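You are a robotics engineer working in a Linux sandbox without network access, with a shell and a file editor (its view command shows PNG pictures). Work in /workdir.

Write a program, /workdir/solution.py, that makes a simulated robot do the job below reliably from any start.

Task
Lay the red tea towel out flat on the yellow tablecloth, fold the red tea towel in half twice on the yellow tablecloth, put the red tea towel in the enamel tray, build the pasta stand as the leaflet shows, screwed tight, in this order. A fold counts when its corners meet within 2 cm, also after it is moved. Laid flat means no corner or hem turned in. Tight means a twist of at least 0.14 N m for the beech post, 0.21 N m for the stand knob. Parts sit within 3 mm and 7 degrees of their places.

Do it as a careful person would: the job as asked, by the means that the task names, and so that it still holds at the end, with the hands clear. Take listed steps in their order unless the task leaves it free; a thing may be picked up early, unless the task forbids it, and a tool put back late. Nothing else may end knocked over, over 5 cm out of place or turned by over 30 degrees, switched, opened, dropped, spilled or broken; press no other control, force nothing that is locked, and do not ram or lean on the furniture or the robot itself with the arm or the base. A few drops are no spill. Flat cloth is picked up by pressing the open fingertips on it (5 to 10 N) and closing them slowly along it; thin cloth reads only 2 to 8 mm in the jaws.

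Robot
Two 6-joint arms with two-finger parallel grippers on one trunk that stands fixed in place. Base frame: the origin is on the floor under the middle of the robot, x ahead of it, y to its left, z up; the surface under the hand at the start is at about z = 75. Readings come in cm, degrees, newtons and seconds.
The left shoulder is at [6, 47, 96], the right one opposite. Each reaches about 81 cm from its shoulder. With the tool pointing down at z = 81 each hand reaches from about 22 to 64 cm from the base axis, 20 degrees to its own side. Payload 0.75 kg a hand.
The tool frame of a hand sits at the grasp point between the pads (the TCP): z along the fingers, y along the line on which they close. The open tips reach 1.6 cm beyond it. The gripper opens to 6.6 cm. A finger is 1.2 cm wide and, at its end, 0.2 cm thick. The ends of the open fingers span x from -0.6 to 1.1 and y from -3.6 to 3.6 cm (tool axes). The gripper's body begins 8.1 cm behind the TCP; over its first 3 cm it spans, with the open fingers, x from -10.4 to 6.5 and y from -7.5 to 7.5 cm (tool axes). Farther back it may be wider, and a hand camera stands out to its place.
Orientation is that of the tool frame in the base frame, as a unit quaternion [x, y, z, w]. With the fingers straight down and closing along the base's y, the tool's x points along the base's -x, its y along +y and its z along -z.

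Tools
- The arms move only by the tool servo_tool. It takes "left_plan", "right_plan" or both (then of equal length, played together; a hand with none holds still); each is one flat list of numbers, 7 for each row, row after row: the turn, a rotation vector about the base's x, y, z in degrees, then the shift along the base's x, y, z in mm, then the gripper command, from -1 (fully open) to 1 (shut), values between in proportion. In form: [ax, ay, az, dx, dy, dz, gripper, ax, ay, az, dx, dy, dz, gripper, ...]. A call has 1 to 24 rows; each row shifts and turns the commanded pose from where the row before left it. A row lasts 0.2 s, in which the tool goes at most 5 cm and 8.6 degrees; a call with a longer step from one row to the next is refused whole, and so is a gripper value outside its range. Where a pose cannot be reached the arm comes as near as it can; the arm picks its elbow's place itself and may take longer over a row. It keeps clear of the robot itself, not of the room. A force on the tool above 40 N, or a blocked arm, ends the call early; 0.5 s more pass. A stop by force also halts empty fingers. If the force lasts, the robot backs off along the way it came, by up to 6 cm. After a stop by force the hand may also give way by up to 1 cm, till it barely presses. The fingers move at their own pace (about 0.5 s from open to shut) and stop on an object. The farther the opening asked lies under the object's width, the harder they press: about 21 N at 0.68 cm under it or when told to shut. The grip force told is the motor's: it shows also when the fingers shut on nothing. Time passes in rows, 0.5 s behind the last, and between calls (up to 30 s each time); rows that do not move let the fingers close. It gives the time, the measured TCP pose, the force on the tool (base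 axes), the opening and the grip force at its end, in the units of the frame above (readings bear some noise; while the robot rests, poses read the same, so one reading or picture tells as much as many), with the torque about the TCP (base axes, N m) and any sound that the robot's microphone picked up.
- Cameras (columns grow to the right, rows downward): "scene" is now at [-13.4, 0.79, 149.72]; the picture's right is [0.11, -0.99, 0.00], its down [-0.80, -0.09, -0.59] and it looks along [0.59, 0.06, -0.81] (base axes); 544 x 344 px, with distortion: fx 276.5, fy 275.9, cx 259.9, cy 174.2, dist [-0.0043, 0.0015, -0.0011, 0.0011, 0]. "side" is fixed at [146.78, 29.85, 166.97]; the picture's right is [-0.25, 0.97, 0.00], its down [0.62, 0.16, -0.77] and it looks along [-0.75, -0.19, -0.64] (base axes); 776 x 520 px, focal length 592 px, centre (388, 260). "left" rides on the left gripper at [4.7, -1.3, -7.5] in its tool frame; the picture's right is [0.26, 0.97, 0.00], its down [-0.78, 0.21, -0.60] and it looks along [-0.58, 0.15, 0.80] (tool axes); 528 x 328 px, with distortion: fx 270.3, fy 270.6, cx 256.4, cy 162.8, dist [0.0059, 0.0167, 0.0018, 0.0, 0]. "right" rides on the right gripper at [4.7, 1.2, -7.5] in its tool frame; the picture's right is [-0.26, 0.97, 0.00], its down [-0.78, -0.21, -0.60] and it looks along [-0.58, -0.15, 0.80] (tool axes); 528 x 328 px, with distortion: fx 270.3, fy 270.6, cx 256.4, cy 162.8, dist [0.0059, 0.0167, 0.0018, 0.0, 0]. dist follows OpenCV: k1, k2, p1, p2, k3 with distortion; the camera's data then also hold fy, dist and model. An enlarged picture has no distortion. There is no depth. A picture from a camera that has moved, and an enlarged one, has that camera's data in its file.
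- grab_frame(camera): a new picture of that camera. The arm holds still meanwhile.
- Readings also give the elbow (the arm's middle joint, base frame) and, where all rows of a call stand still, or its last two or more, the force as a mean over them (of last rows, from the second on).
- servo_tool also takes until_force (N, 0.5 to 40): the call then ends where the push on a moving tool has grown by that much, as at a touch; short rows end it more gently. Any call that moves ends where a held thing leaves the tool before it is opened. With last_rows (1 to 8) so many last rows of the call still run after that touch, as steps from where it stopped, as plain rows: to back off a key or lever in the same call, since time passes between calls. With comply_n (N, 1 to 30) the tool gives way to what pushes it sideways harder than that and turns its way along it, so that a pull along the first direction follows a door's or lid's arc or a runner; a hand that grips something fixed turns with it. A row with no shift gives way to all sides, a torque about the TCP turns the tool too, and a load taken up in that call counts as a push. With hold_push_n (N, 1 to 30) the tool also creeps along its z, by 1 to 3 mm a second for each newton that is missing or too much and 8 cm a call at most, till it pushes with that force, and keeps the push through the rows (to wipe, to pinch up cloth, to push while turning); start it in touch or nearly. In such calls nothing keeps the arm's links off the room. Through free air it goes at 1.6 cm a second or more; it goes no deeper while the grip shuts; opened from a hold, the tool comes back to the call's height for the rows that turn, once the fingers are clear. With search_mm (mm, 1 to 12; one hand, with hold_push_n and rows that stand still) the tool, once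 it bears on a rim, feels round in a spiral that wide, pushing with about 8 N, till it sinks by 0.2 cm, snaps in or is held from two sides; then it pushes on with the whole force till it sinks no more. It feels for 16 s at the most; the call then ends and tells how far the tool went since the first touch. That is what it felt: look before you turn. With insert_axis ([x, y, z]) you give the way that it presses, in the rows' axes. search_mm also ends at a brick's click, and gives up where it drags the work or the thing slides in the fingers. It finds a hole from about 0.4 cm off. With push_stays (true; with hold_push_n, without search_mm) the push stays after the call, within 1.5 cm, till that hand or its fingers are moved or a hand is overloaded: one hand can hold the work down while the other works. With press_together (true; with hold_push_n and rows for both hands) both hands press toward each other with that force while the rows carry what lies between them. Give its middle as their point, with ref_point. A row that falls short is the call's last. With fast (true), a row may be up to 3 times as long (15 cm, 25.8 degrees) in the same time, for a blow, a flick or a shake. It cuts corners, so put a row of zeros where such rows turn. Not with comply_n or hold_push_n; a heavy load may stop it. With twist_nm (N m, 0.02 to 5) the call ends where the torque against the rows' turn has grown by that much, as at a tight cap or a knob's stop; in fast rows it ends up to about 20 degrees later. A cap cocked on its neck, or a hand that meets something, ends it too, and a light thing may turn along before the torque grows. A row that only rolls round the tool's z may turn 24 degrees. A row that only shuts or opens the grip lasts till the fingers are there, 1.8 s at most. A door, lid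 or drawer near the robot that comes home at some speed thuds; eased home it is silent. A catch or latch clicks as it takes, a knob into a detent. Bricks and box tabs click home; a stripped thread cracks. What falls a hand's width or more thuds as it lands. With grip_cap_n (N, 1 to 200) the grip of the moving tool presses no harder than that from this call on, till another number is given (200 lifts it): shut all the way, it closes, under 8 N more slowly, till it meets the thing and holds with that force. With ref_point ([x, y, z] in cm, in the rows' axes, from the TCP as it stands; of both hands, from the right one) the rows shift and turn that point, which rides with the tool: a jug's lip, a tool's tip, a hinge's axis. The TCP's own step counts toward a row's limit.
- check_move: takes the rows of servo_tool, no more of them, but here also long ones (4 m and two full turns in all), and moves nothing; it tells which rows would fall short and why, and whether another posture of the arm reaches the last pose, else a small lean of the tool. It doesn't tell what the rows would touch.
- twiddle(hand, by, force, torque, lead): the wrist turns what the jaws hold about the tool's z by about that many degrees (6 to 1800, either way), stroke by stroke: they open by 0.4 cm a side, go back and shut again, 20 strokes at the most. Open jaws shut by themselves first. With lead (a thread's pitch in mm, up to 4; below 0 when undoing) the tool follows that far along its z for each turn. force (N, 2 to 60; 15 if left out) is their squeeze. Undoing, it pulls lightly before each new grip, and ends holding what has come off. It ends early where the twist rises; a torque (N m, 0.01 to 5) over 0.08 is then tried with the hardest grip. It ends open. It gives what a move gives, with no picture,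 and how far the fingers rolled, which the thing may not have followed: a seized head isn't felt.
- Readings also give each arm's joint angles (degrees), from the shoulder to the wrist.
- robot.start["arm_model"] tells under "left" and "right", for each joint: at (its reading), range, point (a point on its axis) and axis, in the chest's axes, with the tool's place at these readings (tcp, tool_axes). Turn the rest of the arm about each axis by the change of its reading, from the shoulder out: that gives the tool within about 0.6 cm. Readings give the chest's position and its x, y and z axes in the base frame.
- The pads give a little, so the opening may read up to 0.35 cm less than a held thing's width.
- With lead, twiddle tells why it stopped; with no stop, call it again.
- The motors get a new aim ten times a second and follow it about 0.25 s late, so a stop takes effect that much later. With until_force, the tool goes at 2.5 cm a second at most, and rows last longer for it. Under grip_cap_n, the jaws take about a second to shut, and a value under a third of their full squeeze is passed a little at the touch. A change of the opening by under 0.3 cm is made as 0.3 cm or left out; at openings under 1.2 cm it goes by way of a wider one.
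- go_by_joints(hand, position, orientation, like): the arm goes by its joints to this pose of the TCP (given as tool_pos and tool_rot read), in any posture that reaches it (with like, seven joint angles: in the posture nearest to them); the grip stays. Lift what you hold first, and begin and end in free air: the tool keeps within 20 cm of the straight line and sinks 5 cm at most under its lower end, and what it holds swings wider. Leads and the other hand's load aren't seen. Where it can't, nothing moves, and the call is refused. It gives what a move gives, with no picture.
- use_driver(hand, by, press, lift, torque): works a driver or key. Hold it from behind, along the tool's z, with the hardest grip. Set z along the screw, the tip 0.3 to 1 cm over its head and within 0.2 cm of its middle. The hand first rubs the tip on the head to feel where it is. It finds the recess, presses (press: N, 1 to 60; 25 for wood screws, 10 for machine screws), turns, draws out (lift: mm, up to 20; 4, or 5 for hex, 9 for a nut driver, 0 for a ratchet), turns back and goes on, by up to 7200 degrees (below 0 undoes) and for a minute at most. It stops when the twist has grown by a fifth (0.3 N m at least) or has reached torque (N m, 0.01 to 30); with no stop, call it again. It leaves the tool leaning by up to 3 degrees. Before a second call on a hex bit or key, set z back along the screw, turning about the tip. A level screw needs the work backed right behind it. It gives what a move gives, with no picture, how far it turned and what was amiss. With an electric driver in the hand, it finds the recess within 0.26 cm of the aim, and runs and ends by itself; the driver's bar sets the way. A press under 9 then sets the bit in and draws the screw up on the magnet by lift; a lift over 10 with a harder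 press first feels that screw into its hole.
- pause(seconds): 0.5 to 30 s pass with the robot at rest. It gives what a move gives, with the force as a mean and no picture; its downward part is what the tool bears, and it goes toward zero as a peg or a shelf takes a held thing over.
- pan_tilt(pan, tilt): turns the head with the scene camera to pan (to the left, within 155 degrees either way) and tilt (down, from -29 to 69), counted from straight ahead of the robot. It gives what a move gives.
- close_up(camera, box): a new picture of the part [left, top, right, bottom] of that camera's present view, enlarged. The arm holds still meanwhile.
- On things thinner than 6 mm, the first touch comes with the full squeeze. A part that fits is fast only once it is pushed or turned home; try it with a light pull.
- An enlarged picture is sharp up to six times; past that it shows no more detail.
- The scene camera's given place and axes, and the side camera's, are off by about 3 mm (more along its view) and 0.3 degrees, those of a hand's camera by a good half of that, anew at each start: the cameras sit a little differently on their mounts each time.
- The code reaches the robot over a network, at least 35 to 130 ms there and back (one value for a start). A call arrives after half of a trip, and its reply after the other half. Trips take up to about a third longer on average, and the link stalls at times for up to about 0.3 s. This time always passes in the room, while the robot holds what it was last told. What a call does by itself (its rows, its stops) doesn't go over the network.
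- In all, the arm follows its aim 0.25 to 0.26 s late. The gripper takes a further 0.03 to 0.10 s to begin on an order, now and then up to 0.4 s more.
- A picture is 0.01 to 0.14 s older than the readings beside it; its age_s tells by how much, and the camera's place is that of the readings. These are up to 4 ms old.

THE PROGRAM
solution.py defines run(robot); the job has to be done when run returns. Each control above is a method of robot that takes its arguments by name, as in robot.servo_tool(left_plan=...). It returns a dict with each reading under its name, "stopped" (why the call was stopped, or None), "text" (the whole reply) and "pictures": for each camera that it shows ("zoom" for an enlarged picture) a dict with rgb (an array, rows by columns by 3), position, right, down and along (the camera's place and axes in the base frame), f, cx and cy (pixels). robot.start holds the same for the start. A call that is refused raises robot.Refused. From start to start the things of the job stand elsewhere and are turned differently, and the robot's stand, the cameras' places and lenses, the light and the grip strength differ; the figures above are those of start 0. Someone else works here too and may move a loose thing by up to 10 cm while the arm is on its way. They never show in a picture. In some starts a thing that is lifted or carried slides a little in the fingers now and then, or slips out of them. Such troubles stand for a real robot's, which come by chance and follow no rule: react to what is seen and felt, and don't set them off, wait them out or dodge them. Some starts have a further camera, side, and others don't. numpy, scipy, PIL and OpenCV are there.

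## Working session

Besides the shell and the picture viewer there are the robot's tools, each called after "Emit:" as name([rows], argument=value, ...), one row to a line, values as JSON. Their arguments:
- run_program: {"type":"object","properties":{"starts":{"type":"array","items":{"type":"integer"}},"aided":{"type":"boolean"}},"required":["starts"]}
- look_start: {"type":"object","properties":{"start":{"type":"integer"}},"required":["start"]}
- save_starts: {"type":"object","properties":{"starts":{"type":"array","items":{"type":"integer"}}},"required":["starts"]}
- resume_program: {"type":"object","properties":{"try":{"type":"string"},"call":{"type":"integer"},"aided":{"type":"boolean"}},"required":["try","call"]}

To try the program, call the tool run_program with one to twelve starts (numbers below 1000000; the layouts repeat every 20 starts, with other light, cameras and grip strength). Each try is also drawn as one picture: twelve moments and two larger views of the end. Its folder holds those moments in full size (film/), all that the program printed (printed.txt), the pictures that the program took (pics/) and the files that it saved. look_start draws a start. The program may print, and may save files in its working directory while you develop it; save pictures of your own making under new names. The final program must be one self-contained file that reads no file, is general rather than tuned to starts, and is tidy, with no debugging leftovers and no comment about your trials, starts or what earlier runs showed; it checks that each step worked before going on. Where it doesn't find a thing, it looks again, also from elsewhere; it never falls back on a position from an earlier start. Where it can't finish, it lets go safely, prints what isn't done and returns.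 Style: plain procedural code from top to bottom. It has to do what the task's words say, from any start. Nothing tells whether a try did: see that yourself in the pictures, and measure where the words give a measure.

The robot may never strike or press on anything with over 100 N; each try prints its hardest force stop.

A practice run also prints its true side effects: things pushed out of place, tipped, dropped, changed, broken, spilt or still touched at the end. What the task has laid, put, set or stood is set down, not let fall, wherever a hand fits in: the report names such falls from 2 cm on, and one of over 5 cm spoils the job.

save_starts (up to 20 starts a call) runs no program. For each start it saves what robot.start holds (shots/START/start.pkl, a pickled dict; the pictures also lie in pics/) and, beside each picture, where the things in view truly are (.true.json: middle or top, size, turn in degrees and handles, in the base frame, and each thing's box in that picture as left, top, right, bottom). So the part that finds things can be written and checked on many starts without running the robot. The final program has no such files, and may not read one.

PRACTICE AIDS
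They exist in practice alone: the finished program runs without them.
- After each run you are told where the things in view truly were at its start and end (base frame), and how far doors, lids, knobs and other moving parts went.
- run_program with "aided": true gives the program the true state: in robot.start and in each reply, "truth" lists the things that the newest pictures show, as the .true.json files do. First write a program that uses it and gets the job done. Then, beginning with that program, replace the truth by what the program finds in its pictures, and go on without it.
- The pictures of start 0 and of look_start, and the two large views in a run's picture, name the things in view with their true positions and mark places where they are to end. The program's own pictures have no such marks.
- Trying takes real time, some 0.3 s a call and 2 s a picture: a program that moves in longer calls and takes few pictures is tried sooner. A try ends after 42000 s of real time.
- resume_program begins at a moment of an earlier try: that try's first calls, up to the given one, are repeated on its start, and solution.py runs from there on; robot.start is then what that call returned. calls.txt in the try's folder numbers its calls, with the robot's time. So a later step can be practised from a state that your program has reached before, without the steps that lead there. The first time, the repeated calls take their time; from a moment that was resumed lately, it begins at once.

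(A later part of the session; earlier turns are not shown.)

```bash
cd /workdir && sed -n 380,704p src/towel.py
```

```text
def draw_up(length):
    """Draws the towel's near edge up over the table's edge, which turns out hems and corners."""
    corners = see_towel()["corners"]
    draw_on(corners, S["edge"] + 2.5 + length * unit(corners[2] - corners[1])[1] - corners[1:3, 0].min())


def inside_corner(corners, k):
    return corners[k] + 2 * (unit(corners[k - 1] - corners[k]) + unit(corners[k - 3] - corners[k]))


def bring_near():
    """Slides the towel till both hands can take its near edge, and returns what is seen of it then."""
    goal = on_table(3.2, 2.6)
    for _ in range(5):
        towel = see_towel()
        corners = towel["corners"]
        if corners[::3, 0].min() < goal[0] - 1.9:
            draw_on(corners, goal[0] + 1 - corners[::3, 0].min())
        elif apart(corners[0], shoulder("right")) > apart(goal, shoulder("right")) + 1.5 or corners[0, 1] < goal[1] - 1.6:
            leading = 3 * (bearing(goal - corners[0]) % 360 < 150)
            stroke(inside_corner(corners, leading) + np.array([ORIGIN, goal - corners[0]]), -np.clip(bearing(corners[1] - corners[0]), -35, 35))
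        else:
            return towel
    raise Failed("the towel is not where both hands reach it")


def lay_flat():
    """Shakes the towel out by its near edge; if that is not free, or six such shakes have not helped, by two corners."""
    towel = see_towel()
    if not (lies_along(towel) and is_flat(towel)):
        S["shakes"] = (S.get("shakes", 0) + 1) % 7 * lies_along(towel)
        if S["shakes"]:
            take_edge(bring_near(), 4.2 if S["shakes"] in (3, 5) else 2.2)
        else:
            take_corners(towel)
        fling_out()
        towel = see_towel()
        need(lies_along(towel) and is_flat(towel), "the towel does not lie flat")
    checkpoint('flat')
    return towel


def slide(corners, goal, turn):
    """Strokes the towel till its far right corner is at goal; the fingers press where that also turns it by about that much."""
    middle, best = corners.mean(0), (np.inf, None)
    inner = np.array([inside_corner(corners, k) for k in range(4)])
    for start in np.linspace(np.linspace(inner[0], inner[1], 17), np.linspace(inner[3], inner[2], 17), 25).reshape(-1, 3):
        end, arm = goal + rot(turn * UP) @ (start - corners[1]), start - middle
        off = np.radians(wrap(bearing(end - start) - bearing(arm)))
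        turned = off - 2 * np.arctan(np.tan(off / 2) * np.exp(-norm(end - start) * norm(arm) / (norm(arm) ** 2 + (0.29 * apart(*corners[::2])) ** 2)))
        ahead = ((corners - start) @ unit(end - start)).max()
        cost = abs(np.degrees(turned) - turn) + 0.7 * max(ahead - 12, 0) + 0.05 * ahead + max(apart(start, shoulder("left")) - 55, 0)
        if end[0] > S["edge"] + 2.2 and cost < best[0]:
            best = cost, [start, end]
    log("slide", turn, best[0], *np.ravel(best[1] or [])[[0, 1, 3, 4]])
    need(best[1], "the towel cannot be slid into place")
    stroke(best[1], np.clip(turn, -35, 35))


def push_out(length):
    """Slides the towel out over the table's edge, a little askew, till the right hand reaches its far edge; returns what is seen of it then."""
    for _ in range(6):
        towel = see_towel()
        corners = towel["corners"]
        yaw = bearing(corners[2] - corners[1]) - 90
        centre = shoulder("right") + 2.3 * heading(yaw) + 11 * heading(yaw + 90)
        goal = on_table(0, 0.9)
        goal[0] = min(centre[0] + np.sqrt(max((REACH - 2.3) ** 2 - (goal[1] - centre[1]) ** 2, 0)), S["edge"] + 0.7 * length)
        lying = (goal[0] - S["edge"] + (corners[2, 0] - corners[1, 0]) / 2) / heading(yaw)[0]
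        log('out', yaw, goal, lying / length, apart(corners[1], centre))
        if abs(yaw + 3) > 9 or corners[1, 0] > goal[0] + (17 if lying > 0.46 * length else 5):
            slide(corners, on_table(np.clip(corners[1, 0] - S["edge"] - 11, 0.78 * length, length + 2), 0.9), ASKEW - yaw)
        elif corners[1, 0] > goal[0] + 5:
            slide(corners, goal - vec(0.3, 0.7, 0), np.clip(ASKEW - yaw, -4, 0))
        elif apart(corners[1], centre) > REACH - 1.3 or corners[1, 1] < S["board"]:
            stroke(inside_corner(corners, 1) + np.array([ORIGIN, goal - corners[1]]))
        else:
            return towel
    raise Failed("the towel is not where both hands reach it")


def sides_at(towel, back):
    """Where the towel's right and left side are, that far from its far edge."""
    corners, outline = towel["corners"], towel["outline"]
    v = unit(corners[2] - corners[1])
    across = outline[abs((outline - corners[1]) @ np.cross(UP, v) - back) < 1]
    right = (across - corners[1:3].mean(0)) @ v < 0
    need(right.any() and not right.all(), "the towel's sides are not to be seen")
    return np.array([across[right].mean(0), across[~right].mean(0)])


def take_far_edge(towel, length, layers):
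    """Both hands gather the far edge at its ends and draw the near end up onto the table by it; returns the span between them."""
    corners = towel["corners"]
    v = unit(corners[2] - corners[1])
    inward = np.cross(UP, v)
    pair = corners[1] + np.outer((sides_at(towel, 3) - corners[1]) @ v + vec(INSET, -2 * INSET), v)
    for point in pair:
        point += inward * (((towel["outline"] - point) @ inward)[abs((towel["outline"] - point) @ v) < 0.7].min() - 0.1)
    log('planned', pair[:, :2].ravel())
    gather(dict(right=(pair[0], inward), left=(pair[1], inward)), layers, bite=BITE[layers], lead=LEAD[layers], exact=True)
    hs('shut'); peek(layers == 2)
    if layers == 1:
        unjam(HANDS)
    else:
        unjam(["left"], 0.95)
        follow(lines({hand: [(pose(hand)[0] + 0.5 * UP, pose(hand)[1])] for hand in HANDS}, 0.13))
        hs('bear'); peek(True)
    hs('pinched'); tw('pinched'); log('lean', angle(pose('right')[1][:, 2], -UP))
    S["twist"] = dict.fromkeys(HANDS, 0)
    span = min(apart(*pair), (tips("left") - tips("right")) @ v + 0.3)
    pair = level_pair(0, INSET + 1.2, span)
    both([raised(both_tips(), 0.5, 1.5), raised(both_tips(), 2, 5), raised(pair, 0.85 * length - 1.8, 0.2 * length + 5.4)], 1.2, True)
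    both([raised(pair, length / 2 + 6, 0.32 * length)], 1.2)
    S['span'] = span; checkpoint('drawn%d' % layers)
    return span


def near_corners():
    """The corners of the end that trails from the hands."""
    outline = towel_in(see_table())["outline"]
    return np.array([outline[outline @ way < (outline @ way).min() + 0.15].mean(0) - 0.2 * way for way in (heading(40), heading(-45))])


def lower_half(pair):
    """How far the towel's near edge and its crease lie ahead of two places, or None."""
    m, v = table_map(see_table()), unit(pair[1] - pair[0])
    u, beside = np.cross(v, UP), np.arange(-2, apart(*pair) + 3, 0.3)
    found = []
    for ahead, beyond in ((np.arange(4, -7, -0.1), ~m["towel"]), (np.arange(8, 25, 0.1), m["bare"])):
        grid = cells(pair[0] + beside[:, None, None] * v + ahead[:, None] * u)[..., ::-1]
        towel, beyond = (sample(mask.astype(np.float32), grid) > 0.5 for mask in (m["towel"], beyond))
        rows, steps = np.nonzero(towel[:, :-18] & towel[:, 10:-8] & ~towel[:, 11:-7] & beyond[:, 14:-4] & beyond[:, 18:])
        if len(rows) < 12:
            return None
        line = least_squares(lambda c: np.polyval(c, beside[rows]) - ahead[steps + 10], (0, 0), loss="soft_l1", f_scale=0.2).x
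        found.append(np.polyval(line, (0, apart(*pair))))
    return found


def swing_over(span, length, aside_by, tilt, spare):
    """Carries the edge that the hands hold over the end that trails from them, anew with a wider or narrower swing till the crease is at half the length."""
    near = near_corners()
    hs('drawn'); tw('drawn'); errs('drawn'); log('near', near[:, :2].ravel(), 'span', span)
    v = unit(near[1] - near[0])
    pair, u = near[1] - np.outer(2 * INSET + aside_by + vec(span, 0), v), np.cross(v, UP)
    radii = length / 2 - 6.5 + 1.5 * spare
    for _ in range(3):
        arc = [(length / 2 - radii * heading(a)[0], np.maximum((radii - 0.8) * heading(a)[1], 1.6)) for a in (85, 62, 40, 20, 0)]
        both([raised(pair + np.outer(along, u), 0, height) for along, height in arc], 1.2, True, tilt)
        edge, crease = lower_half(pair) or (np.zeros(2), length / 2 - spare)
        pair = pair + np.outer(edge, u)
        excess = crease + spare - edge - length / 2
        log('SWING', radii, 'edge', edge, 'excess', excess, 'along', (both_tips() - pair) @ u)
        if (abs(excess) < (0.7, 0.45)).all():
            break
        radii = np.clip(length / 2 - (both_tips() - pair) @ u + np.where(excess > 0, 1.7, 1.3) * excess, length / 2 - 9, length / 2 - 2)
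    hs('low'); tw('low')
    let_go(*HANDS, width=3.2)


def turn_out_hem():
    """The edge that was held lies rolled up; it unrolls when both hands slide the folded towel out over the table's edge and back."""
    for _ in range(4):
        towel = see_towel()
        errs('released'); checkpoint('released')
        corners, sides = towel["corners"], sides_at(towel, 3.5)
        pair = sides + np.outer((2.3, -0.13 * apart(*sides)), unit(sides[1] - sides[0]))
        if apart(pair[0], shoulder("right")) < REACH + 10.8:
            break
        stroke(inside_corner(corners, 0) + np.array([ORIGIN, on_table(0.8, 1.2) - corners[0]]))
    hover({hand: fingertips(hand, point, 0.7, 90) for hand, point in zip(("right", "left"), pair)})
    bear({hand: still([0] * 5) for hand in HANDS}, 4, push_stays=True)
    errs('pressed')
    for x in (1.3, 14.5):
        rub(dict(zip(("right", "left"), level_pair(x, 3.8, apart(*pair) + 0.7))), 90, 0)
        hs('slid'); tw('slid')
    rise(HANDS, TABLE + 5, rest=0)


def measures(towel, *size, within=2.5):
    """The towel, which has to have that length and width."""
    log('sides', sides_of(towel["corners"]), towel["cut"], area_in(towel["outline"]) / np.prod(size)); errs('now')
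    need(abs(sides_of(towel["corners"]) - np.tile(size, 2)).max() < within, "the towel does not lie evenly")
    return towel


def even_up(corner, yaw, wide=5.0, by=2.2, slope=5, skew=15, inset=0.1):
    """The outer layer has the longest way round the crease and ends short: one finger pins what shows beyond it, and the other draws it up to that."""
    way, v, floor = heading(yaw + skew), heading(yaw - 90), corner[2] - TABLE
    pin = corner + 4 * v
    travel({"left": fingertips("left", pin + 1 * way, floor + 4, yaw - 90 + skew, 0)}, TABLE + 8, opening=wide)
    red = places(np.argwhere(table_map(look("left"), corner[2] + 0.3)["red"]), corner[2])
    red = red[(np.linalg.norm(red - pin, axis=1) < 8) & (red[:, 0] > S["edge"] + 1)]
    need(len(red) > 100, "the towel's corners are not to be seen")
    pin = pin + (np.percentile((red - pin) @ v, 1.5) + 4) * v
    pin = pin + (np.percentile(((red - pin) @ heading(yaw))[abs((red - pin) @ v) < 1.7], 1.5) + inset) * way
    log('pin', pin, 'centre', pin + (wide / 2 + 0.15) * way); errs('BEFORE'); tw('before')
    for height in (2.5, 0.6):
        reach({"left": fingertips("left", pin + (wide / 2 + 0.15) * way, floor + height, yaw - 90 + skew, -slope)}, 0.3, 1.5)
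    hs('down')
    press({"left": slope}, 6)
    hs('pressed')
    S["grip"]["left"] = wide - by
    bear({"left": sum((row((ORIGIN, LEVEL), (-by / 8 * way, LEVEL), wide - by * k / 4) for k in range(1, 5)), [])}, 6)
    hs('pinched')
    shift("left", 2.5 * UP + 0.6 * way, rest=0)
    errs('JOGGED')


def fold_once():
    """Lays the towel's far half over its near one."""
    length, width = TOWEL
    measures(see_towel(), length, width)
    swing_over(take_far_edge(push_out(length), length, 1) - 0.4, length, 0.5, -20, SPARE[1])
    turn_out_hem()


def fold_again():
    """Folds the doubled towel in half; the outer layer has the longer way round the crease."""
    length, width = TOWEL[1], TOWEL[0] / 2
    measures(see_towel(), length, width)
    swing_over(take_far_edge(push_out(length), length, 2), length, -0.2, 9, SPARE[2])
    turn_out_hem()


def turn_round():
    """Drags the once folded towel round by the left end of its crease, till its right side faces the robot."""
    corners = measures(see_towel(), TOWEL[0] / 2, TOWEL[1], within=4.5)["corners"]
    stroke([inside_corner(corners, 2), *(on_table(*at) for at in TURN)], -60)


def pat(corner, inward):
    """Presses down a corner that a grip has left curled up."""
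    yaw, floor = bearing(corner - shoulder("left")), corner[2] - TABLE
    travel({"left": fingertips("left", corner + 3 * inward, floor + 3.5, yaw, 0)}, TABLE + 8, opening=0, rest=0)
    for far in (2.6, 1.5):
        carry({"left": [fingertips("left", corner + at * inward, floor + height, yaw, 0) for at, height in ((far + 0.5, 2), (far, 0.9))]}, 1.0, 0)
        bear({"left": still([0] * 3)}, 3)
        hs('pat')
    rise(["left"], TABLE + 5, rest=0)
    errs('PATTED')


def pat_corners(*which):
    corners = see_towel()["corners"]
    for k in which:
        pat(corners[k], unit(inside_corner(corners, k) - corners[k]))


def see_packet():
    """The corners of the twice folded towel."""
    towel = see_towel()
    size = np.sort(cv2.minAreaRect(towel["outline"][:, :2].astype(np.float32))[1])
    log('packet', size); errs('now')
    need(abs(size - np.sort(TOWEL) / 2 - 0.5).max() < 3, "the towel is not folded evenly")
    return towel["corners"]


def even_up_in_tray():
    middle, yaw = see_tray()
    for _ in range(3):
        even_up(middle - 7 * heading(yaw - 90) + 9.5 * heading(yaw) + 0.4 * UP, yaw - 90)


def line_up_tray():
    """Brings the tray's long side up to the crease of the folded towel."""
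    corners = see_packet()
    move_tray((vec(corners[:, 0].max() + 4 + TRAY[1] / 2, max(corners[1:3, 1].mean(), S["board"] + TRAY[0] / 2 + 1), TABLE), 90))


def draw_into_tray(bite=5.7, high=6, end=3.3):
    """Gathers the folded towel by the middle of its crease and draws it in over the rim."""
    corners, (middle, yaw) = see_packet(), see_tray()
    out, ahead = np.cross(unit(corners[2] - corners[1]), UP), heading(yaw - 90)
    errs('START')
    gather({"left": (corners[1:3].mean(0), -out)}, 4, bite=bite, lead=0.8)
    hs('pinched')
    unjam(["left"])
    hs('pinched'); errs('GATHERED')
    start, held = tips("left"), yaw_of("left")
    turned = held + wrap(bearing(ahead) - bearing(out))
    up = [(start + 0.5 * out, 2, held), (middle - 15 * ahead, high, turned)]
    over = [(middle + by * ahead, height, turned) for by, height in ((-5, high), (end - 1.5, high - 1.5), (end, 2.4))]
    for path in (up, over):
        need(carry({"left": [fingertips("left", *at) for at in path]}, 1.2), "the towel slipped from the hand")
        hs('carried'); tw('carried'); errs('CARRIED')
    let_go("left", width=2.6)
    shift("left", 2.5 * ahead + (TABLE + 2.2 - tips("left")[2]) * UP, step=1.0, rest=0)
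    hs('pushed'); errs('PUSHED'); tw('pushed')
    middle, yaw = see_tray()
    outline = places(largest(table_map(see_table(), TABLE + 1)["towel"]))
    tw('in'); errs('IN'); sz('in', middle, 13); log(abs((outline - middle) @ rot(yaw * UP)).max(0))
    need(len(outline) and (abs((outline - middle) @ rot(yaw * UP))[:, :2] < vec(*TRAY) / 2 + 1.8).all(), "the towel is not in the tray")


def fold_and_stow():
    attempt(lay_flat, tries=8)
    attempt(fold_once)
    checkpoint('fold1')
    attempt(turn_round)
    attempt(pat_corners, 2, 3)
    checkpoint('turned')
    attempt(fold_again)
    checkpoint('fold2')
    attempt(line_up_tray)
    checkpoint('lined')
    attempt(draw_into_tray)
    checkpoint('in')
    attempt(even_up_in_tray)


def tidy_towel():
    """Slides the tray aside to make room for the towel's steps, and back after them."""
    let_down()
    S["edge"], S["board"] = free_area(table_map(see_table(), TABLE))
    log('edge', S["edge"], S["board"])
    attempt(move_tray, (on_table(24, TOWEL[1] + 10.7 + TRAY[1] / 2), 0))
    try:
        attempt(fold_and_stow, tries=2)
    finally:
        if "home" in S:
            attempt(move_tray, S["home"])
    checkpoint('towel'); errs('END')
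```

```bash
cd /workdir && sed -n 1,330p src/stand.py
```

```text
# ---------------------------------------------------------------- handling the parts

WIDTH = dict(foot=0.8, post=2.2, hub=2 * FACE, washer=2.6, knob=3.0, rod=1.0)  # between the fingers
BOARD = 0.9  # the height of the board on which the kit is laid out


def find(name):
    """Searches the table for a part that is not where it was, from several head positions."""
    kind = kind_of(name)
    park(*(hand for hand in HANDS if not holds(hand) or S["held"][hand][0] != "stand"), height=TABLE + 31 * bool(S["built"]))
    for pan, tilt in ((None, None), (-15, 58), (25, 58), (0, 40)):
        if pan is not None:
            point_head(pan, tilt)
        others = [pose for other, pose in S["parts"].items() if kind_of(other) == kind]
        found = search(table_views(), kind, 1, others) or search(table_views(), kind)
        if found:
            break
    if pan is not None:
        point_head(*HEAD)
    need(found, f"the {kind} is not found")
    S["parts"] = {other: pose for other, pose in S["parts"].items() if kind_of(other) != kind or not overlap(kind, pose, found[0])}
    S["parts"][name] = found[0]
    S["strays"].add(name)


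def spot(hand, name):
    """Corrects the place of a part by a picture of the hand's camera, and tells whether it is there.

    Of a part that has strayed only the scene camera's line of sight is known: it may lie on the board or beside it.
    """
    kind, (p, R), eye = kind_of(name), S["parts"][name], S["lens"]["scene"]["eye"]
    pic, lowest = look(hand, extent(kind, p, R), 3), TABLE + WIDTH[kind] / 2 * (kind in LYING)
    levels = {p[2], lowest, lowest + BOARD} if name in S["strays"] else {p[2]}
    fits = []
    for start in (eye + (p - eye) * (z - eye[2]) / (p[2] - eye[2]) for z in levels):
        for turn in (0, 15, -15) if kind == "hub" else (0,):
            seen, axes, share = refine([pic], kind, start, rot(turn * UP) @ R, 0.8, covers=known_shapes(name))
            fits.append((share - 0.2 * norm(seen - start), share, seen, axes))
    _, share, seen, axes = max(fits, key=lambda f: f[0])
    log('spot', name, seen, seen - p, rotvec(axes @ R.T), share)
    S["parts"][name] = seen, axes
    S["strays"].discard(name)
    return share > 0.8 * CLEAR[kind]


def take(hand, name, grasp, opening, within=0.1, height=11):
    """Picks a part up; grasp gives the tool's pose for the part's."""
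    if name not in S["parts"]:
        find(name)
    p, R = grasp(*S["parts"][name])
    travel({hand: (drawn_in(hand, p - 7 * R[:, 2], R), R)}, TABLE + height, opening=OPEN)
    there = spot(hand, name)
    at, turned = S["parts"].pop(name)
    need(there, f"the {kind_of(name)} is not where it was")
    p, R = grasp(at, turned)
    move(hand, p - 3 * R[:, 2], R, opening=opening)
    settle(hand, p - 3 * R[:, 2], R, 0.25, tries=2)
    if not move(hand, p, R, step=1.2)["stopped"]:
        settle(hand, p, R, within, tries=3)
        here, axes = pose(hand)
        S["held"][hand] = name, R.T @ (at - p) + axes.T @ (p - here) * (1, 0, 1), R.T @ turned
        grip(hand, 0)
        log('take', name, axes.T @ (here - p), rotvec(axes @ R.T), S["force"][hand], S["opening"][hand])
    if not holds(hand):
        release(hand)
        raise Failed(f"the fingers miss the {kind_of(name)}")


def holds(hand):
    """Whether the fingers are as far apart as the part that they should hold."""
    name = S["held"].get(hand, [""])[0]
    return bool(name) and abs(S["opening"][hand] - WIDTH.get(kind_of(name), WIDTH["knob"]) + 0.15) < 0.35


def held_pose(hand):
    (p, R), (_, at, turned) = pose(hand), S["held"][hand]
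    return p + R @ at, R @ turned


def holding_at(hand, p, R):
    """The tool pose that brings the held part to p, turned as the tool is at R."""
    return p - R @ S["held"][hand][1], R


def release(hand, by=1.6):
    """Opens the fingers and draws them back."""
    S["held"].pop(hand, None)
    grip(hand, min(max(S["opening"][hand] + by, 2.5), OPEN))
    shift(hand, -5 * pose(hand)[1][:, 2], step=1.5, rest=0)


def set_down(hand, p, R):
    """Lowers the held part till it stands at p, and lets go."""
    name, goal = S["held"][hand][0], holding_at(hand, p, R)[0]
    reach({hand: (goal + 0.9 * UP, R)}, 0.3, 1.5)
    for _ in range(6):
        before = pose(hand)[0][2]
        shift(hand, min(goal[2] - before, -0.3) * UP, step=0.5)
        log('  down', pose(hand)[0] - goal, S["force"][hand])
        if pose(hand)[0][2] < goal[2] + 0.06 or before - 0.08 < pose(hand)[0][2] < goal[2] + 0.35:
            break
    here, turned = held_pose(hand)
    S["parts"][name] = at_height(here, p[2]), turn_onto(turned[:, 2], UP) @ turned
    release(hand)


def outward(hand, p):
    return bearing(p - shoulder(hand))


def leaning(hand, point, R, toward, spare=2.0, grip_point=ORIGIN):
    """The tool pose with grip_point (tool axes) at point, leaning from R toward a heading as far as the reach asks."""
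    for lean in range(0, 80, 2):
        axes = rot(lean * heading(toward - 90)) @ R
        if norm(point - axes @ (grip_point + 20 * UP) - shoulder(hand)) < REACH - spare:
            break
    return point - axes @ grip_point, axes


def fit_held(hand, pics, loose, swings=(0,)):
    """Corrects how the part lies in the hand by pictures of it; it may have slid, or swung round the closing line by one of swings."""
    name, (p, R), (here, axes) = S["held"][hand][0], held_pose(hand), pose(hand)
    shapes, covers, pivot, best = SHAPES[kind_of(name)], known_shapes(), here + 0.8 * axes[:, 2], (p, R, 0.0)
    for reach, swing in ((reach, swing) for reach in (0.7, 1.8) for swing in swings):
        turn = rot(swing * axes[:, 1])
        found = fit(pics, shapes, pivot + turn @ (p - pivot), turn @ R, loose, reach, covers, axes)[:3]
        best = max(best, found, key=lambda f: f[2] - 0.05 * norm(f[0] - p))
        if best[2] > CLEAR[kind_of(name)] + 0.08 * (reach < 1 and swing != swings[-1]):
            break
    seen, R, share, _ = fit(pics, shapes, *best[:2], loose, 0.3, covers, axes)
    log('held', name, seen - foot(), 'by', axes.T @ (seen - p), 'at', axes.T @ (seen - here), 'axis', axes.T @ R[:, 2], 'tilt', angle(R[:, 2], UP), share)
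    if share > 0.65 * CLEAR[kind_of(name)]:
        S["held"][hand] = name, axes.T @ (seen - here), axes.T @ R
    return share > 0.65 * CLEAR[kind_of(name)]


def see_held(hand, cameras, loose, swings):
    kind = kind_of(S["held"][hand][0])
    pics = [look(camera, extent(kind, *held_pose(hand)), 1.5 + 0.2 * max(swings)) for camera in cameras]
    need(holds(hand) and fit_held(hand, pics, loose, swings), f"the {kind} is not seen in the {hand} hand")


def line_up(hand, p, axis, within=0.06):
    """Brings the held part to p, and its axis along axis."""
    R, at = turn_onto(held_pose(hand)[1][:, 2], axis) @ pose(hand)[1], S["held"][hand][1]
    if norm(p - R @ at - pose(hand)[0]) > 0.5:
        move(hand, p - R @ at, R, step=1.2)
    return settle(hand, p - R @ at, R, within, at, along=axis)


def roll(hand, by, step=23.5, **options):
    """Turns the tool about its own axis by the last joint alone; tells how far it went, and whether it was stopped."""
    n, before = min(int(abs(by) / step) + 1, 24), S["q"][hand][5]
    rows = row((ORIGIN, LEVEL), (ORIGIN, rot(S["aim"][hand][:, 2] * by / n)), S["grip"][hand]) * n
    reply = call("servo_tool", **{hand + "_plan": rows}, **options)
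    log('  roll', by, before - S["q"][hand][5], reply[hand + "_moment"], S["force"][hand], pose(hand)[0], rotvec(turn_onto(pose(hand)[1][:, 2], -UP)), S["opening"][hand])
    return before - S["q"][hand][5], bool(reply["stopped"])


def wind_to(hand, joint):
    """Rolls the free hand till its last joint has that angle."""
    go_to(hand, np.r_[S["q"][hand][:5], joint])


# ---------------------------------------------------------------- seeing the stand

ENTRY = dict(post=3.4, hub=24.35, washer=25.9, knob=25.9)  # the height over the table at which a part meets what it goes on
SEAT = dict(post=2.2, hub=22.2, washer=24.4, knob=24.8)  # and the height at which it ends
TIGHT = dict(post=0.14, knob=0.21)  # N m
THREAD = 0.55  # how much higher a threaded part stands before it is turned
HOLES = SEAT["hub"] + 1.1
ROD, SOCKET, DROOP = 7.25, 1.63, 1.7  # half the length of a rod, how deep it goes into the hub, and how far it then hangs


def foot():
    return S["parts"]["foot"][0]


def stand_yaw():
    return bearing(S["parts"]["foot"][1][:, 0])


def place_stand(p, yaw):
    S["parts"]["foot"] = at_height(p, TABLE), rot(yaw * UP)


def fit_stand(pic, height, covers=(), turns=(0,), reach=0.8):
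    """Where a picture shows the stand, judged at that height, its yaw, and the share of its outline found; the hub may have turned by one of turns."""
    (p, R), best = S["parts"]["foot"], None
    shapes = placed(shapes_of("foot"), -height * UP, LEVEL)
    for turn in turns:
        found = fit([pic], shapes, p + height * UP, rot(turn * UP) @ R, (0.6, 0.6, 0.2, 0.5, 0.5, 4), reach, covers)[:3]
        best = max(best or found, found, key=lambda f: f[2])
        if best[2] > 0.75:
            break
    log('   stand', pic.get('hand'), best[0] - height * UP - p, bearing(best[1][:, 0]), angle(best[1][:, 2], UP), best[2])
    return best[0] - height * UP, bearing(best[1][:, 0]), best[2]


def spot_stand(height):
    """Corrects the place of the stand's top, which has that height, by the scene camera and then by the left hand's."""
    seen = False
    for camera, margin, turns, reach in (("scene", 7, (0, -9, 9, -18, 18), 1.8), ("left", 7, (0,), 0.4)):
        p, yaw, share = fit_stand(look(camera, [foot() + 2 * UP, foot() + (height - 3) * UP], margin), height, (), turns, reach)
        if share > 0.5:
            place_stand(p, yaw)
            seen = True
    need(seen, "the stand is not seen")


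def gauge(hand, cameras, point, margin, loose):
    """Corrects where the held part is believed to be, relative to the stand, by pictures that show both round point."""
    kind, pics = kind_of(S["held"][hand][0]), []
    for camera in cameras:
        pic = look(camera, point, margin)
        p, yaw, share = fit_stand(pic, point[2] - TABLE, placed(SHAPES[kind], *held_pose(hand)))
        if share > 0.45:
            place_stand(foot() if pics else p, yaw)
            pics.append(dict(pic, eye=pic["eye"] + foot() - p))
    swings = (0, 5, -5, 11, -11, 18, -18) if kind in LYING else (0,)
    need(holds(hand) and len(pics) > 1 and fit_held(hand, pics, loose, swings), f"the {kind} is not seen at the stand")


def socket(hole):
    """The mouth of one of the hub's eight holes, and the way into it."""
    out = heading(stand_yaw() + 45 * hole)
    return foot() + HOLES * UP + FACE * out, -out


def hanging(hole):
    """The axes of a rod in its hole; its own axis points outward."""
    return lying(stand_yaw() + 45 * hole) @ rot((0, DROOP, 0))


def note_rods():
    """Lets the rods that are in the hub count as things that hide others."""
    p, R = S["parts"]["foot"]
    rods = [drum(socket(hole)[0], socket(hole)[0] + 13 * hanging(hole)[:, 2], 0.75, (0, 0), False) for hole in S["filled"]]
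    S["built"] = [s for s in S["built"] if s["circles"] or s["lines"]] + placed(rods, -R.T @ p, R.T)


def see_rods():
    """For each hole, how clearly the scene camera shows a rod in it, from -1 to 1, and how far that rod stands out beyond its place."""
    pic = look("scene", foot() + HOLES * UP, 17)
    p, yaw, share = fit_stand(pic, HOLES, reach=1.5, turns=(0, -9, 9, -18, 18))
    need(share > 0.45, "the stand is not seen")
    place_stand(p, yaw)
    pic["eye"] = pic["eye"] + foot() - p
    covers = [s for s in placed(shapes_of("foot"), *S["parts"]["foot"]) if s["circles"] or s["lines"]]

    def shown(mouth, axis, low, high, rims=(0, 0)):
        _, pixels, normals = edges(pic, [drum(mouth + low * axis, mouth + high * axis, 0.5, rims)], covers, 2)
        return edge_strength(pic, pixels[:, None], normals[:, None])[0].mean() if len(pixels) > 5 else 0.3

    clear, out, end = np.zeros(8), np.zeros(8), 2 * ROD - SOCKET + 0.15
    for hole in range(8):
        mouth, R = socket(hole)[0], hanging(hole)
        mouth, R, share, _ = fit([pic], stack((0.3, end - 0.5, 0.5, (0, 0))), mouth, R, (0.04, 0.04, 0, 1, 1, 0), 0.25, covers, R)
        clear[hole] = np.clip(4 * share - 2, -1, 1) * (share > 0)
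        out[hole] = max(np.arange(-0.6, 1.7, 0.05), key=lambda d: shown(mouth, R[:, 2], end + d - 1, end + d - 0.15, (0, 1))
                        - shown(mouth, R[:, 2], end + d + 0.15, end + d + 1))
    log('   see_rods', clear, out)
    return clear, out


# ---------------------------------------------------------------- building the stand

def building_site():
    """A bare place on the tablecloth where the left hand can work straight down and the right hand reaches the hub."""
    bare = table_map(look("scene", box_corners((22, 66), (0, 45), (TABLE,))), TABLE)["bare"].astype(np.uint8)
    room = cv2.distanceTransform(cv2.morphologyEx(bare, cv2.MORPH_CLOSE, disc(0.6)), cv2.DIST_L2, 5) * CELL
    points = places(np.dstack(np.indices(room.shape)))
    cost = np.linalg.norm(points - at_height(shoulder("left") + vec(36, -27, 0), TABLE), axis=-1) + 8 * np.maximum(8.7 - room, 0)
    return points[np.unravel_index(np.argmin(cost), cost.shape)]


def move_foot(site):
    """Lifts the foot by its stud to the building site; the arm rises only as it draws the load nearer."""
    take("left", "foot", lambda p, R: leaning("left", p + 2.35 * UP, tool(outward("left", p)), outward("left", p), 4.5, FINGERTIP), 3)
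    (p, R), toward = pose("left"), unit(at_height(site - pose("left")[0], 0))
    turned = rot(wrap(outward("left", site) - outward("left", p)) * UP) @ R
    path = [(p + 1.6 * UP + 0.3 * toward, R), (p + 3 * UP + 3 * toward, R), holding_at("left", site + 3.6 * UP, turned)]
    need(carry({"left": path}, 1.3, 0.3), "the foot has slipped")
    hs('moved')
    set_down("left", site, turned)
    p, yaw, share = fit_stand(look("scene", extent("foot", foot(), LEVEL), 3), 2, reach=2)
    if share < 0.45 or apart(p, site) > 3:
        del S["parts"]["foot"]
        raise Failed("the foot is not at its place")
    place_stand(p, 0)


def fetch_post():
    """The right hand picks the post up by its lower half and passes its top to the left hand."""
    if not holds("right"):
        take("right", "post", lambda p, R: leaning("right", p + 7.5 * R[:, 2], tool(bearing(R[:, 2])), bearing(R[:, 2]) + 90, 1.5, 0.5 * UP), 3.7)
        rise(["right"], TABLE + 12, 2.5)
    meeting = shoulder("right") + vec(30, 50, -3)
    way = outward("right", meeting)
    travel({"right": (meeting, tool(way, 45))}, TABLE + 16, 3.5)
    see_held("right", ["scene"], (0.5, 0.1, 0.2, 0.5, 3, 0.5), (0, 4, -4, 8, -8, 12, 16, 20))

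    def top(back):
        p, R = held_pose("right")
        return p + (18.9 + back) * R[:, 2], turn_onto(UP, R[:, 2]) @ tool(way - 90)

    travel({"left": top(9)}, TABLE + 30, opening=OPEN)
    see_held("right", ["left", "scene"], (0.4, 0.4, 0.4, 2, 3, 2), (0, -3, 3))
    move("left", *top(3), opening=4.5)
    settle("left", *top(3), 0.25, tries=2)
    move("left", *top(0), step=1.2)
    settle("left", *top(0), 0.08)
    (p, R), (here, axes) = held_pose("right"), pose("left")
    S["held"]["left"] = "post", axes.T @ (p - here), axes.T @ R
    grip("left", 0)
    if not holds("left"):
        release("left", 3)
        park("left", height=TABLE + 40)
        raise Failed("the left hand misses the post")
    release("right", 2.5)
    shift("right", -4 * heading(way), rest=0)


def pass_on(name, height, opening):
    """The right hand brings a small part to the place where the left can take it straight from above."""
    place = S["handy"]
    lean = angle(leaning("right", place + height * UP, tool(0), outward("right", place), 2.0, FINGERTIP)[1][:, 2], -UP)
```

```bash
cd /workdir && sed -n 330,600p src/stand.py
```

```text
    def grasp(p, R=None):
        return leaning("right", p + height * UP, tool(outward("right", p), lean), outward("right", p), 1.0, FINGERTIP)

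    if not holds("right"):
        take("right", name, grasp, opening)
    R = rot(wrap(outward("right", place) - outward("right", pose("right")[0])) * UP) @ pose("right")[1]
    travel({"right": holding_at("right", place + 3 * UP, R)}, TABLE + 9, 3.5)
    set_down("right", place, R)


def fetch(name):
    """The left hand takes a small part from above."""
    height, opening = dict(hub=(0.4, OPEN), washer=(0.1, 4), knob=(1.45, 4.5))[name]

    def grasp(p, R):
        yaw = outward("left", p) + 40
        yaw += wrap(bearing(R[:, 0]) - yaw, 45) * (name == "hub")
        return leaning("left", p + (height - 0.15 * (name == "washer")) * UP, tool(yaw), outward("left", p), 1.0, vec(0.2, 0, TIP))

    if name not in S["parts"] and not holds("right"):
        find(name)
    if holds("right") or apart(S["parts"][name][0], shoulder("left")) > 60:
        pass_on(name, height, opening)
    park("right")
    travel({"left": (drawn_in("left", at_height(S["parts"][name][0], TABLE + 30), tool(0)), tool(0))}, TABLE + 31)
    take("left", name, grasp, opening)


def put_on(name):
    """The left hand lowers its part onto the stand's axis, while the right hand's camera watches from the side."""
    entry, rest = ENTRY[name], SEAT[name] + THREAD * (name in ("post", "knob"))
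    loose = (0.3, 0.3, 0.3, *dict(post=(1, 1, 0), hub=(0.3, 1, 4)).get(name, ORIGIN))
    way, upright = outward("right", foot()), turn_onto(S["held"]["left"][2][:, 2], -UP)

    def seen():
        gauge("left", ("scene", "right", "left"), foot() + entry * UP, dict(post=7, hub=5).get(name, 4), loose)
        p, R = held_pose("left")
        return apart(p, foot()), p[2] - TABLE, angle(R[:, 2], UP)

    over = holding_at("left", foot() + (entry + 1.8) * UP, tool(40) @ upright)
    travel({"left": over}, over[0][2] + 2, 3.5)
    height, lean = (entry + 4, 30) if name == "post" else (entry + 1, 45)
    travel({"right": leaning("right", foot() + height * UP - 16 * heading(way), tool(way, lean), way)}, TABLE + 12, opening=OPEN)
    off, height, tilt = seen()
    for _ in range(5):
        for _ in range(4):
            line_up("left", foot() + (entry + 0.3) * UP, UP)
            off, height, tilt = seen()
            if off < 0.07 and tilt < 1.2:
                break
        shift("left", (max(entry - 0.6, rest - 0.1) - height) * UP, step=0.3)
        hs('down')
        off, height, tilt = seen()
        tp(name)
        if height < entry - 0.3 and off < 0.25 and tilt < 4:
            if height > rest + 0.1:
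                shift("left", (rest - 0.1 - height) * UP, step=0.4)
                hs('home')
            return
        shift("left", (entry + 0.6 - height) * UP, step=0.5)
    raise Failed(f"the {name} does not go on")


def seated(name):
    """Whether the scene camera shows a part on the stand at the height at which it belongs."""
    p = foot() + SEAT[name] * UP
    pic = look("scene", p + np.outer((-2, 3 + 20 * (name == "post")), UP), 4 + 4 * (name == "post"))
    seen, _, share = fit_stand(pic, SEAT[name], placed(SHAPES[name], p, S["parts"]["foot"][1]), reach=1.2)
    seen += SEAT[name] * UP
    fits = [fit([pic], SHAPES[name], seen + up * UP, S["parts"]["foot"][1], (0.04, 0.04, 0.4, 0.3, 0.3, 4), 0.2, known_shapes()) for up in (0, 0.5, 1)]
    at, _, found, _ = max(fits, key=lambda f: f[2])
    log('seated', name, at - seen, share, found)
    return at[2] - seen[2] < 0.3 and found > 0.5 * CLEAR[name]


def mount(name):
    """Brings a part and puts it on the stand."""
    if not holds("left"):
        fetch_post() if name == "post" else fetch(name)
    put_on(name)
    if name == "hub":
        place_stand(foot(), bearing(held_pose("left")[1][:, 0]))
    if name in ("hub", "washer"):
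        release("left")
        need(seated(name), f"the {name} is not seated")
    else:
        park("right")
    S["built"] = S["built"] + placed(SHAPES[name], SEAT[name] * UP, LEVEL)


def regrip(name, height, joint):
    """The left hand lets go of the stand's top, rolls till its last joint has that angle, and takes hold again, upright and leaning on it."""
    grip("left", WIDTH[name] + 1.6)
    wind_to("left", joint)
    for _ in range(2):
        spot_stand(height)
        R = turn_onto(pose("left")[1][:, 2], -UP) @ pose("left")[1]
        settle("left", foot() + height * UP - 0.12 * R[:, 0], R, 0.12, tries=4, along=0.8 * UP)
        bias("left", 2 * heading(outward("left", foot())) - 4 * UP)
        if grip("left", 0) > WIDTH[name] - 0.5:
            S["held"]["left"] = "stand", ORIGIN, LEVEL
            return
        release("left", 4)
    raise Failed(f"the fingers miss the {name}")


def screw(name, height, push):
    """Turns a part down its thread till it is snug; then presses the foot down and turns on slowly till the twist is well over what is asked."""
    snug, spare = False, 0.08
    for _ in range(18):
        regrip(name, height, 0 if snug else 160)
        if not snug:
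            snug = roll("left", 320, twist_nm=0.09)[1]
            continue
        call("servo_tool", left_plan=still([0] * 5), hold_push_n=push, push_stays=True)
        hs('pressed')
        tight = roll("left", 36, 1.5, twist_nm=TIGHT[name] * (1.1 + 3.5 * spare), hold_push_n=push)[1]
        text2(S["reply"])
        pushed("left", -UP)
        tp(name)
        if tight:
            return
        snug, spare = False, spare / 2
    raise Failed(f"the {name} does not get tight")


def present(hole):
    """The left hand lifts the stand by its knob and turns it till the hole faces the right arm; it keeps hold, its camera beside that hole."""
    way = outward("right", S["site"])
    for _ in range(5):
        by = min(wrap(way - bearing(socket(hole)[1]) - 168) + 168, 280)
        joint = wrap(S["q"]["left"][5] + way + 55 - bearing(-pose("left")[1][:, 0]) - 90) + 90
        regrip("knob", SEAT["knob"] + 3.0, min(joint, 168) - by * (by > 12))
        p, back = pose("left")[0], S["site"] - foot()
        back *= 4 / max(norm(back), 4)
        if by > 12 or norm(back) > 2.5:
            bias("left", 9 * UP)
            follow(lines({"left": [(p + 1.2 * UP + share * back, pose("left")[1]) for share in (0.2, 1)]}, 0.9), free=False)
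            hs('lifted')
            place_stand(foot() + back, stand_yaw() - roll("left", -by * (by > 12), 15, twist_nm=0.12)[0])
            move("left", p + back - 0.1 * UP, step=0.4, free=False)
            bias("left", -4 * UP)
            hs('lowered')
        clear = see_rods()[0]
        steps = max(range(-3, 5), key=lambda k: clear[(np.array(S["filled"], int) + k) % 8].sum() - 0.4 * abs(k))
        place_stand(foot(), stand_yaw() + 45 * steps)
        if abs(wrap(way - bearing(socket(hole)[1]))) < 13 and holds("left"):
            return
    raise Failed("the stand does not turn")


def rod_tip(mouth, inward):
    """How far the tip of the held rod is past the mouth, and how far beside its axis."""
    p, R = held_pose("right")
    off = p + ROD * R[:, 2] - mouth
    return off @ inward, off - (off @ inward) * inward


def aim_rod(tip, axis, **options):
    """Moves the held rod's tip to a point, and turns the rod along axis."""
    R = turn_onto(held_pose("right")[1][:, 2], axis) @ pose("right")[1]
    move("right", *holding_at("right", tip - ROD * axis, R), **options)


def feed_rod(mouth, inward):
    """Steers the rod into the hole in short steps, so that no joint has to turn back, and tells whether it went in."""
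    side, knob = np.cross(UP, inward), pose("left")[0]
    for _ in range(16):
        (depth, off), axis = rod_tip(mouth, inward), held_pose("right")[1][:, 2]
        yielded = (pose("left")[0] - knob) @ inward
        log('  feed', depth, off @ side, off[2], angle(axis, inward), S["force"]["right"] @ inward, yielded)
        if yielded > 0.1 or depth > SOCKET + 0.4 or -0.45 < depth < -0.1 and norm(off) > 0.22 or not holds("right"):
            break
        kept = off if depth > -0.1 else (off @ side) * side * (abs(off @ side) < 0.04)
        step = 0.7 if 0.3 < depth < SOCKET - 0.6 else 0.35
        aim_rod(mouth + (depth + step) * inward + kept, inward if depth < -1 and angle(axis, inward) > 0.8 else axis, step=0.8, rest=0)
    return depth - yielded > SOCKET - 0.7


def fetch_rod():
    """The right hand takes the rod that lies nearest to the stand by its back end, with slanted fingers."""
    name = min((name for name in S["parts"] if kind_of(name) == "rod"), key=lambda name: apart(S["parts"][name][0], foot()), default="rod")
    if name not in S["parts"]:
        find(name)
    p, R = S["parts"][name]
    S["parts"][name] = p, lying(wrap(bearing(R[:, 2]) - outward("right", p), 180) + outward("right", p))

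    def grasp(p, R):
        axes, low = tool(bearing(R[:, 2]), 43), p[2] < TABLE + USUAL["rod"] - 0.3
        return p - 3.5 * R[:, 2] - axes @ (vec(0.6, 0, 1.3) if low else vec(0.3, 0, 0.9)), axes

    take("right", name, grasp, 2.8, 0.15)


def push_rod_home(hole, out):
    """The right hand's shut fingertips push in a rod that stands out by that much."""
    (mouth, inward), axis = socket(hole), hanging(hole)[:, 2]
    R = tool(bearing(inward), 43)
    end = mouth + (2 * ROD - SOCKET) * axis - R @ vec(0, 0, TIP)
    move("right", end + (out + 4) * axis, R, opening=0)
    for gap in np.linspace(out + 1.6, -0.2, 5):
        move("right", end + gap * axis, R, step=0.8, rest=0)
    shift("right", 4 * UP - 5 * inward, step=2, rest=0)


def insert_rod(hole):
    """The right hand slides a rod into a hole of the hub, which the left hand holds."""
    if not holds("right"):
        present(hole)
        fetch_rod()
    mouth, inward = socket(hole)
    travel({"right": holding_at("right", mouth - (ROD + 4.5) * inward, tool(bearing(inward), 43))}, TABLE + 16, 4)
    see_held("right", ["scene"], (0.4, 0.1, 0.3, 0.5, 4, 0.5), (0, 8, -8, 16, -16, 24, -24, 32, -32))
    aim_rod(mouth - 1.9 * inward, inward, step=1.2)
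    gauge("right", ("scene", "left"), mouth - 3 * inward, 7, (0.3, 0.3, 0.3, 1.5, 1.5, 1.5))
    mouth, inward = socket(hole)
    if not feed_rod(mouth, inward):
        shift("right", -3 * inward, step=1)
        raise Failed("a rod does not go into the hub")
    del S["held"]["right"]
    grip("right", 2.0)
    grip("right", 3.5)
    shift("right", 4.5 * UP - 7 * inward, step=2, rest=0)
    for _ in range(3):
        clear, out = (values[hole] for values in see_rods())
        tp('rod')
        need(clear > 0, "a rod has not stayed in the hub")
        if out < 0.2:
            break
        push_rod_home(hole, out)
    S["filled"].append(hole)
    note_rods()


def build_stand():
    S["handy"] = S["parts"]["hub"][0]
    park()
    S["site"] = building_site()
    attempt(move_foot, S["site"])
    checkpoint('foot')
    attempt(mount, "post", tries=4)
    checkpoint('post')
    attempt(screw, "post", SEAT["post"] + 19.0, 5)
    checkpoint('tight')
    release("left")
    for name in ("hub", "washer", "knob"):
        attempt(mount, name, tries=4)
        checkpoint(name)
    attempt(screw, "knob", SEAT["knob"] + 3.25, 10)
    checkpoint('screwed')
    insert_rods()


def insert_rods():
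    if not S["filled"]:
        spot_stand(HOLES)
        last = outward("right", S["site"]) + 190
        place_stand(foot(), last - (last - stand_yaw()) % 45)
    for hole in (0, 6, 4, 2, 1, 7, 5, 3):
        if hole not in S["filled"]:
            attempt(insert_rod, hole, tries=6)
            checkpoint('rod%d' % hole)
    release("left")
    park(height=TABLE + 31)
    clear, out = see_rods()
    tp('rod')
    need(clear.min() > -0.5, "a rod is missing")
```

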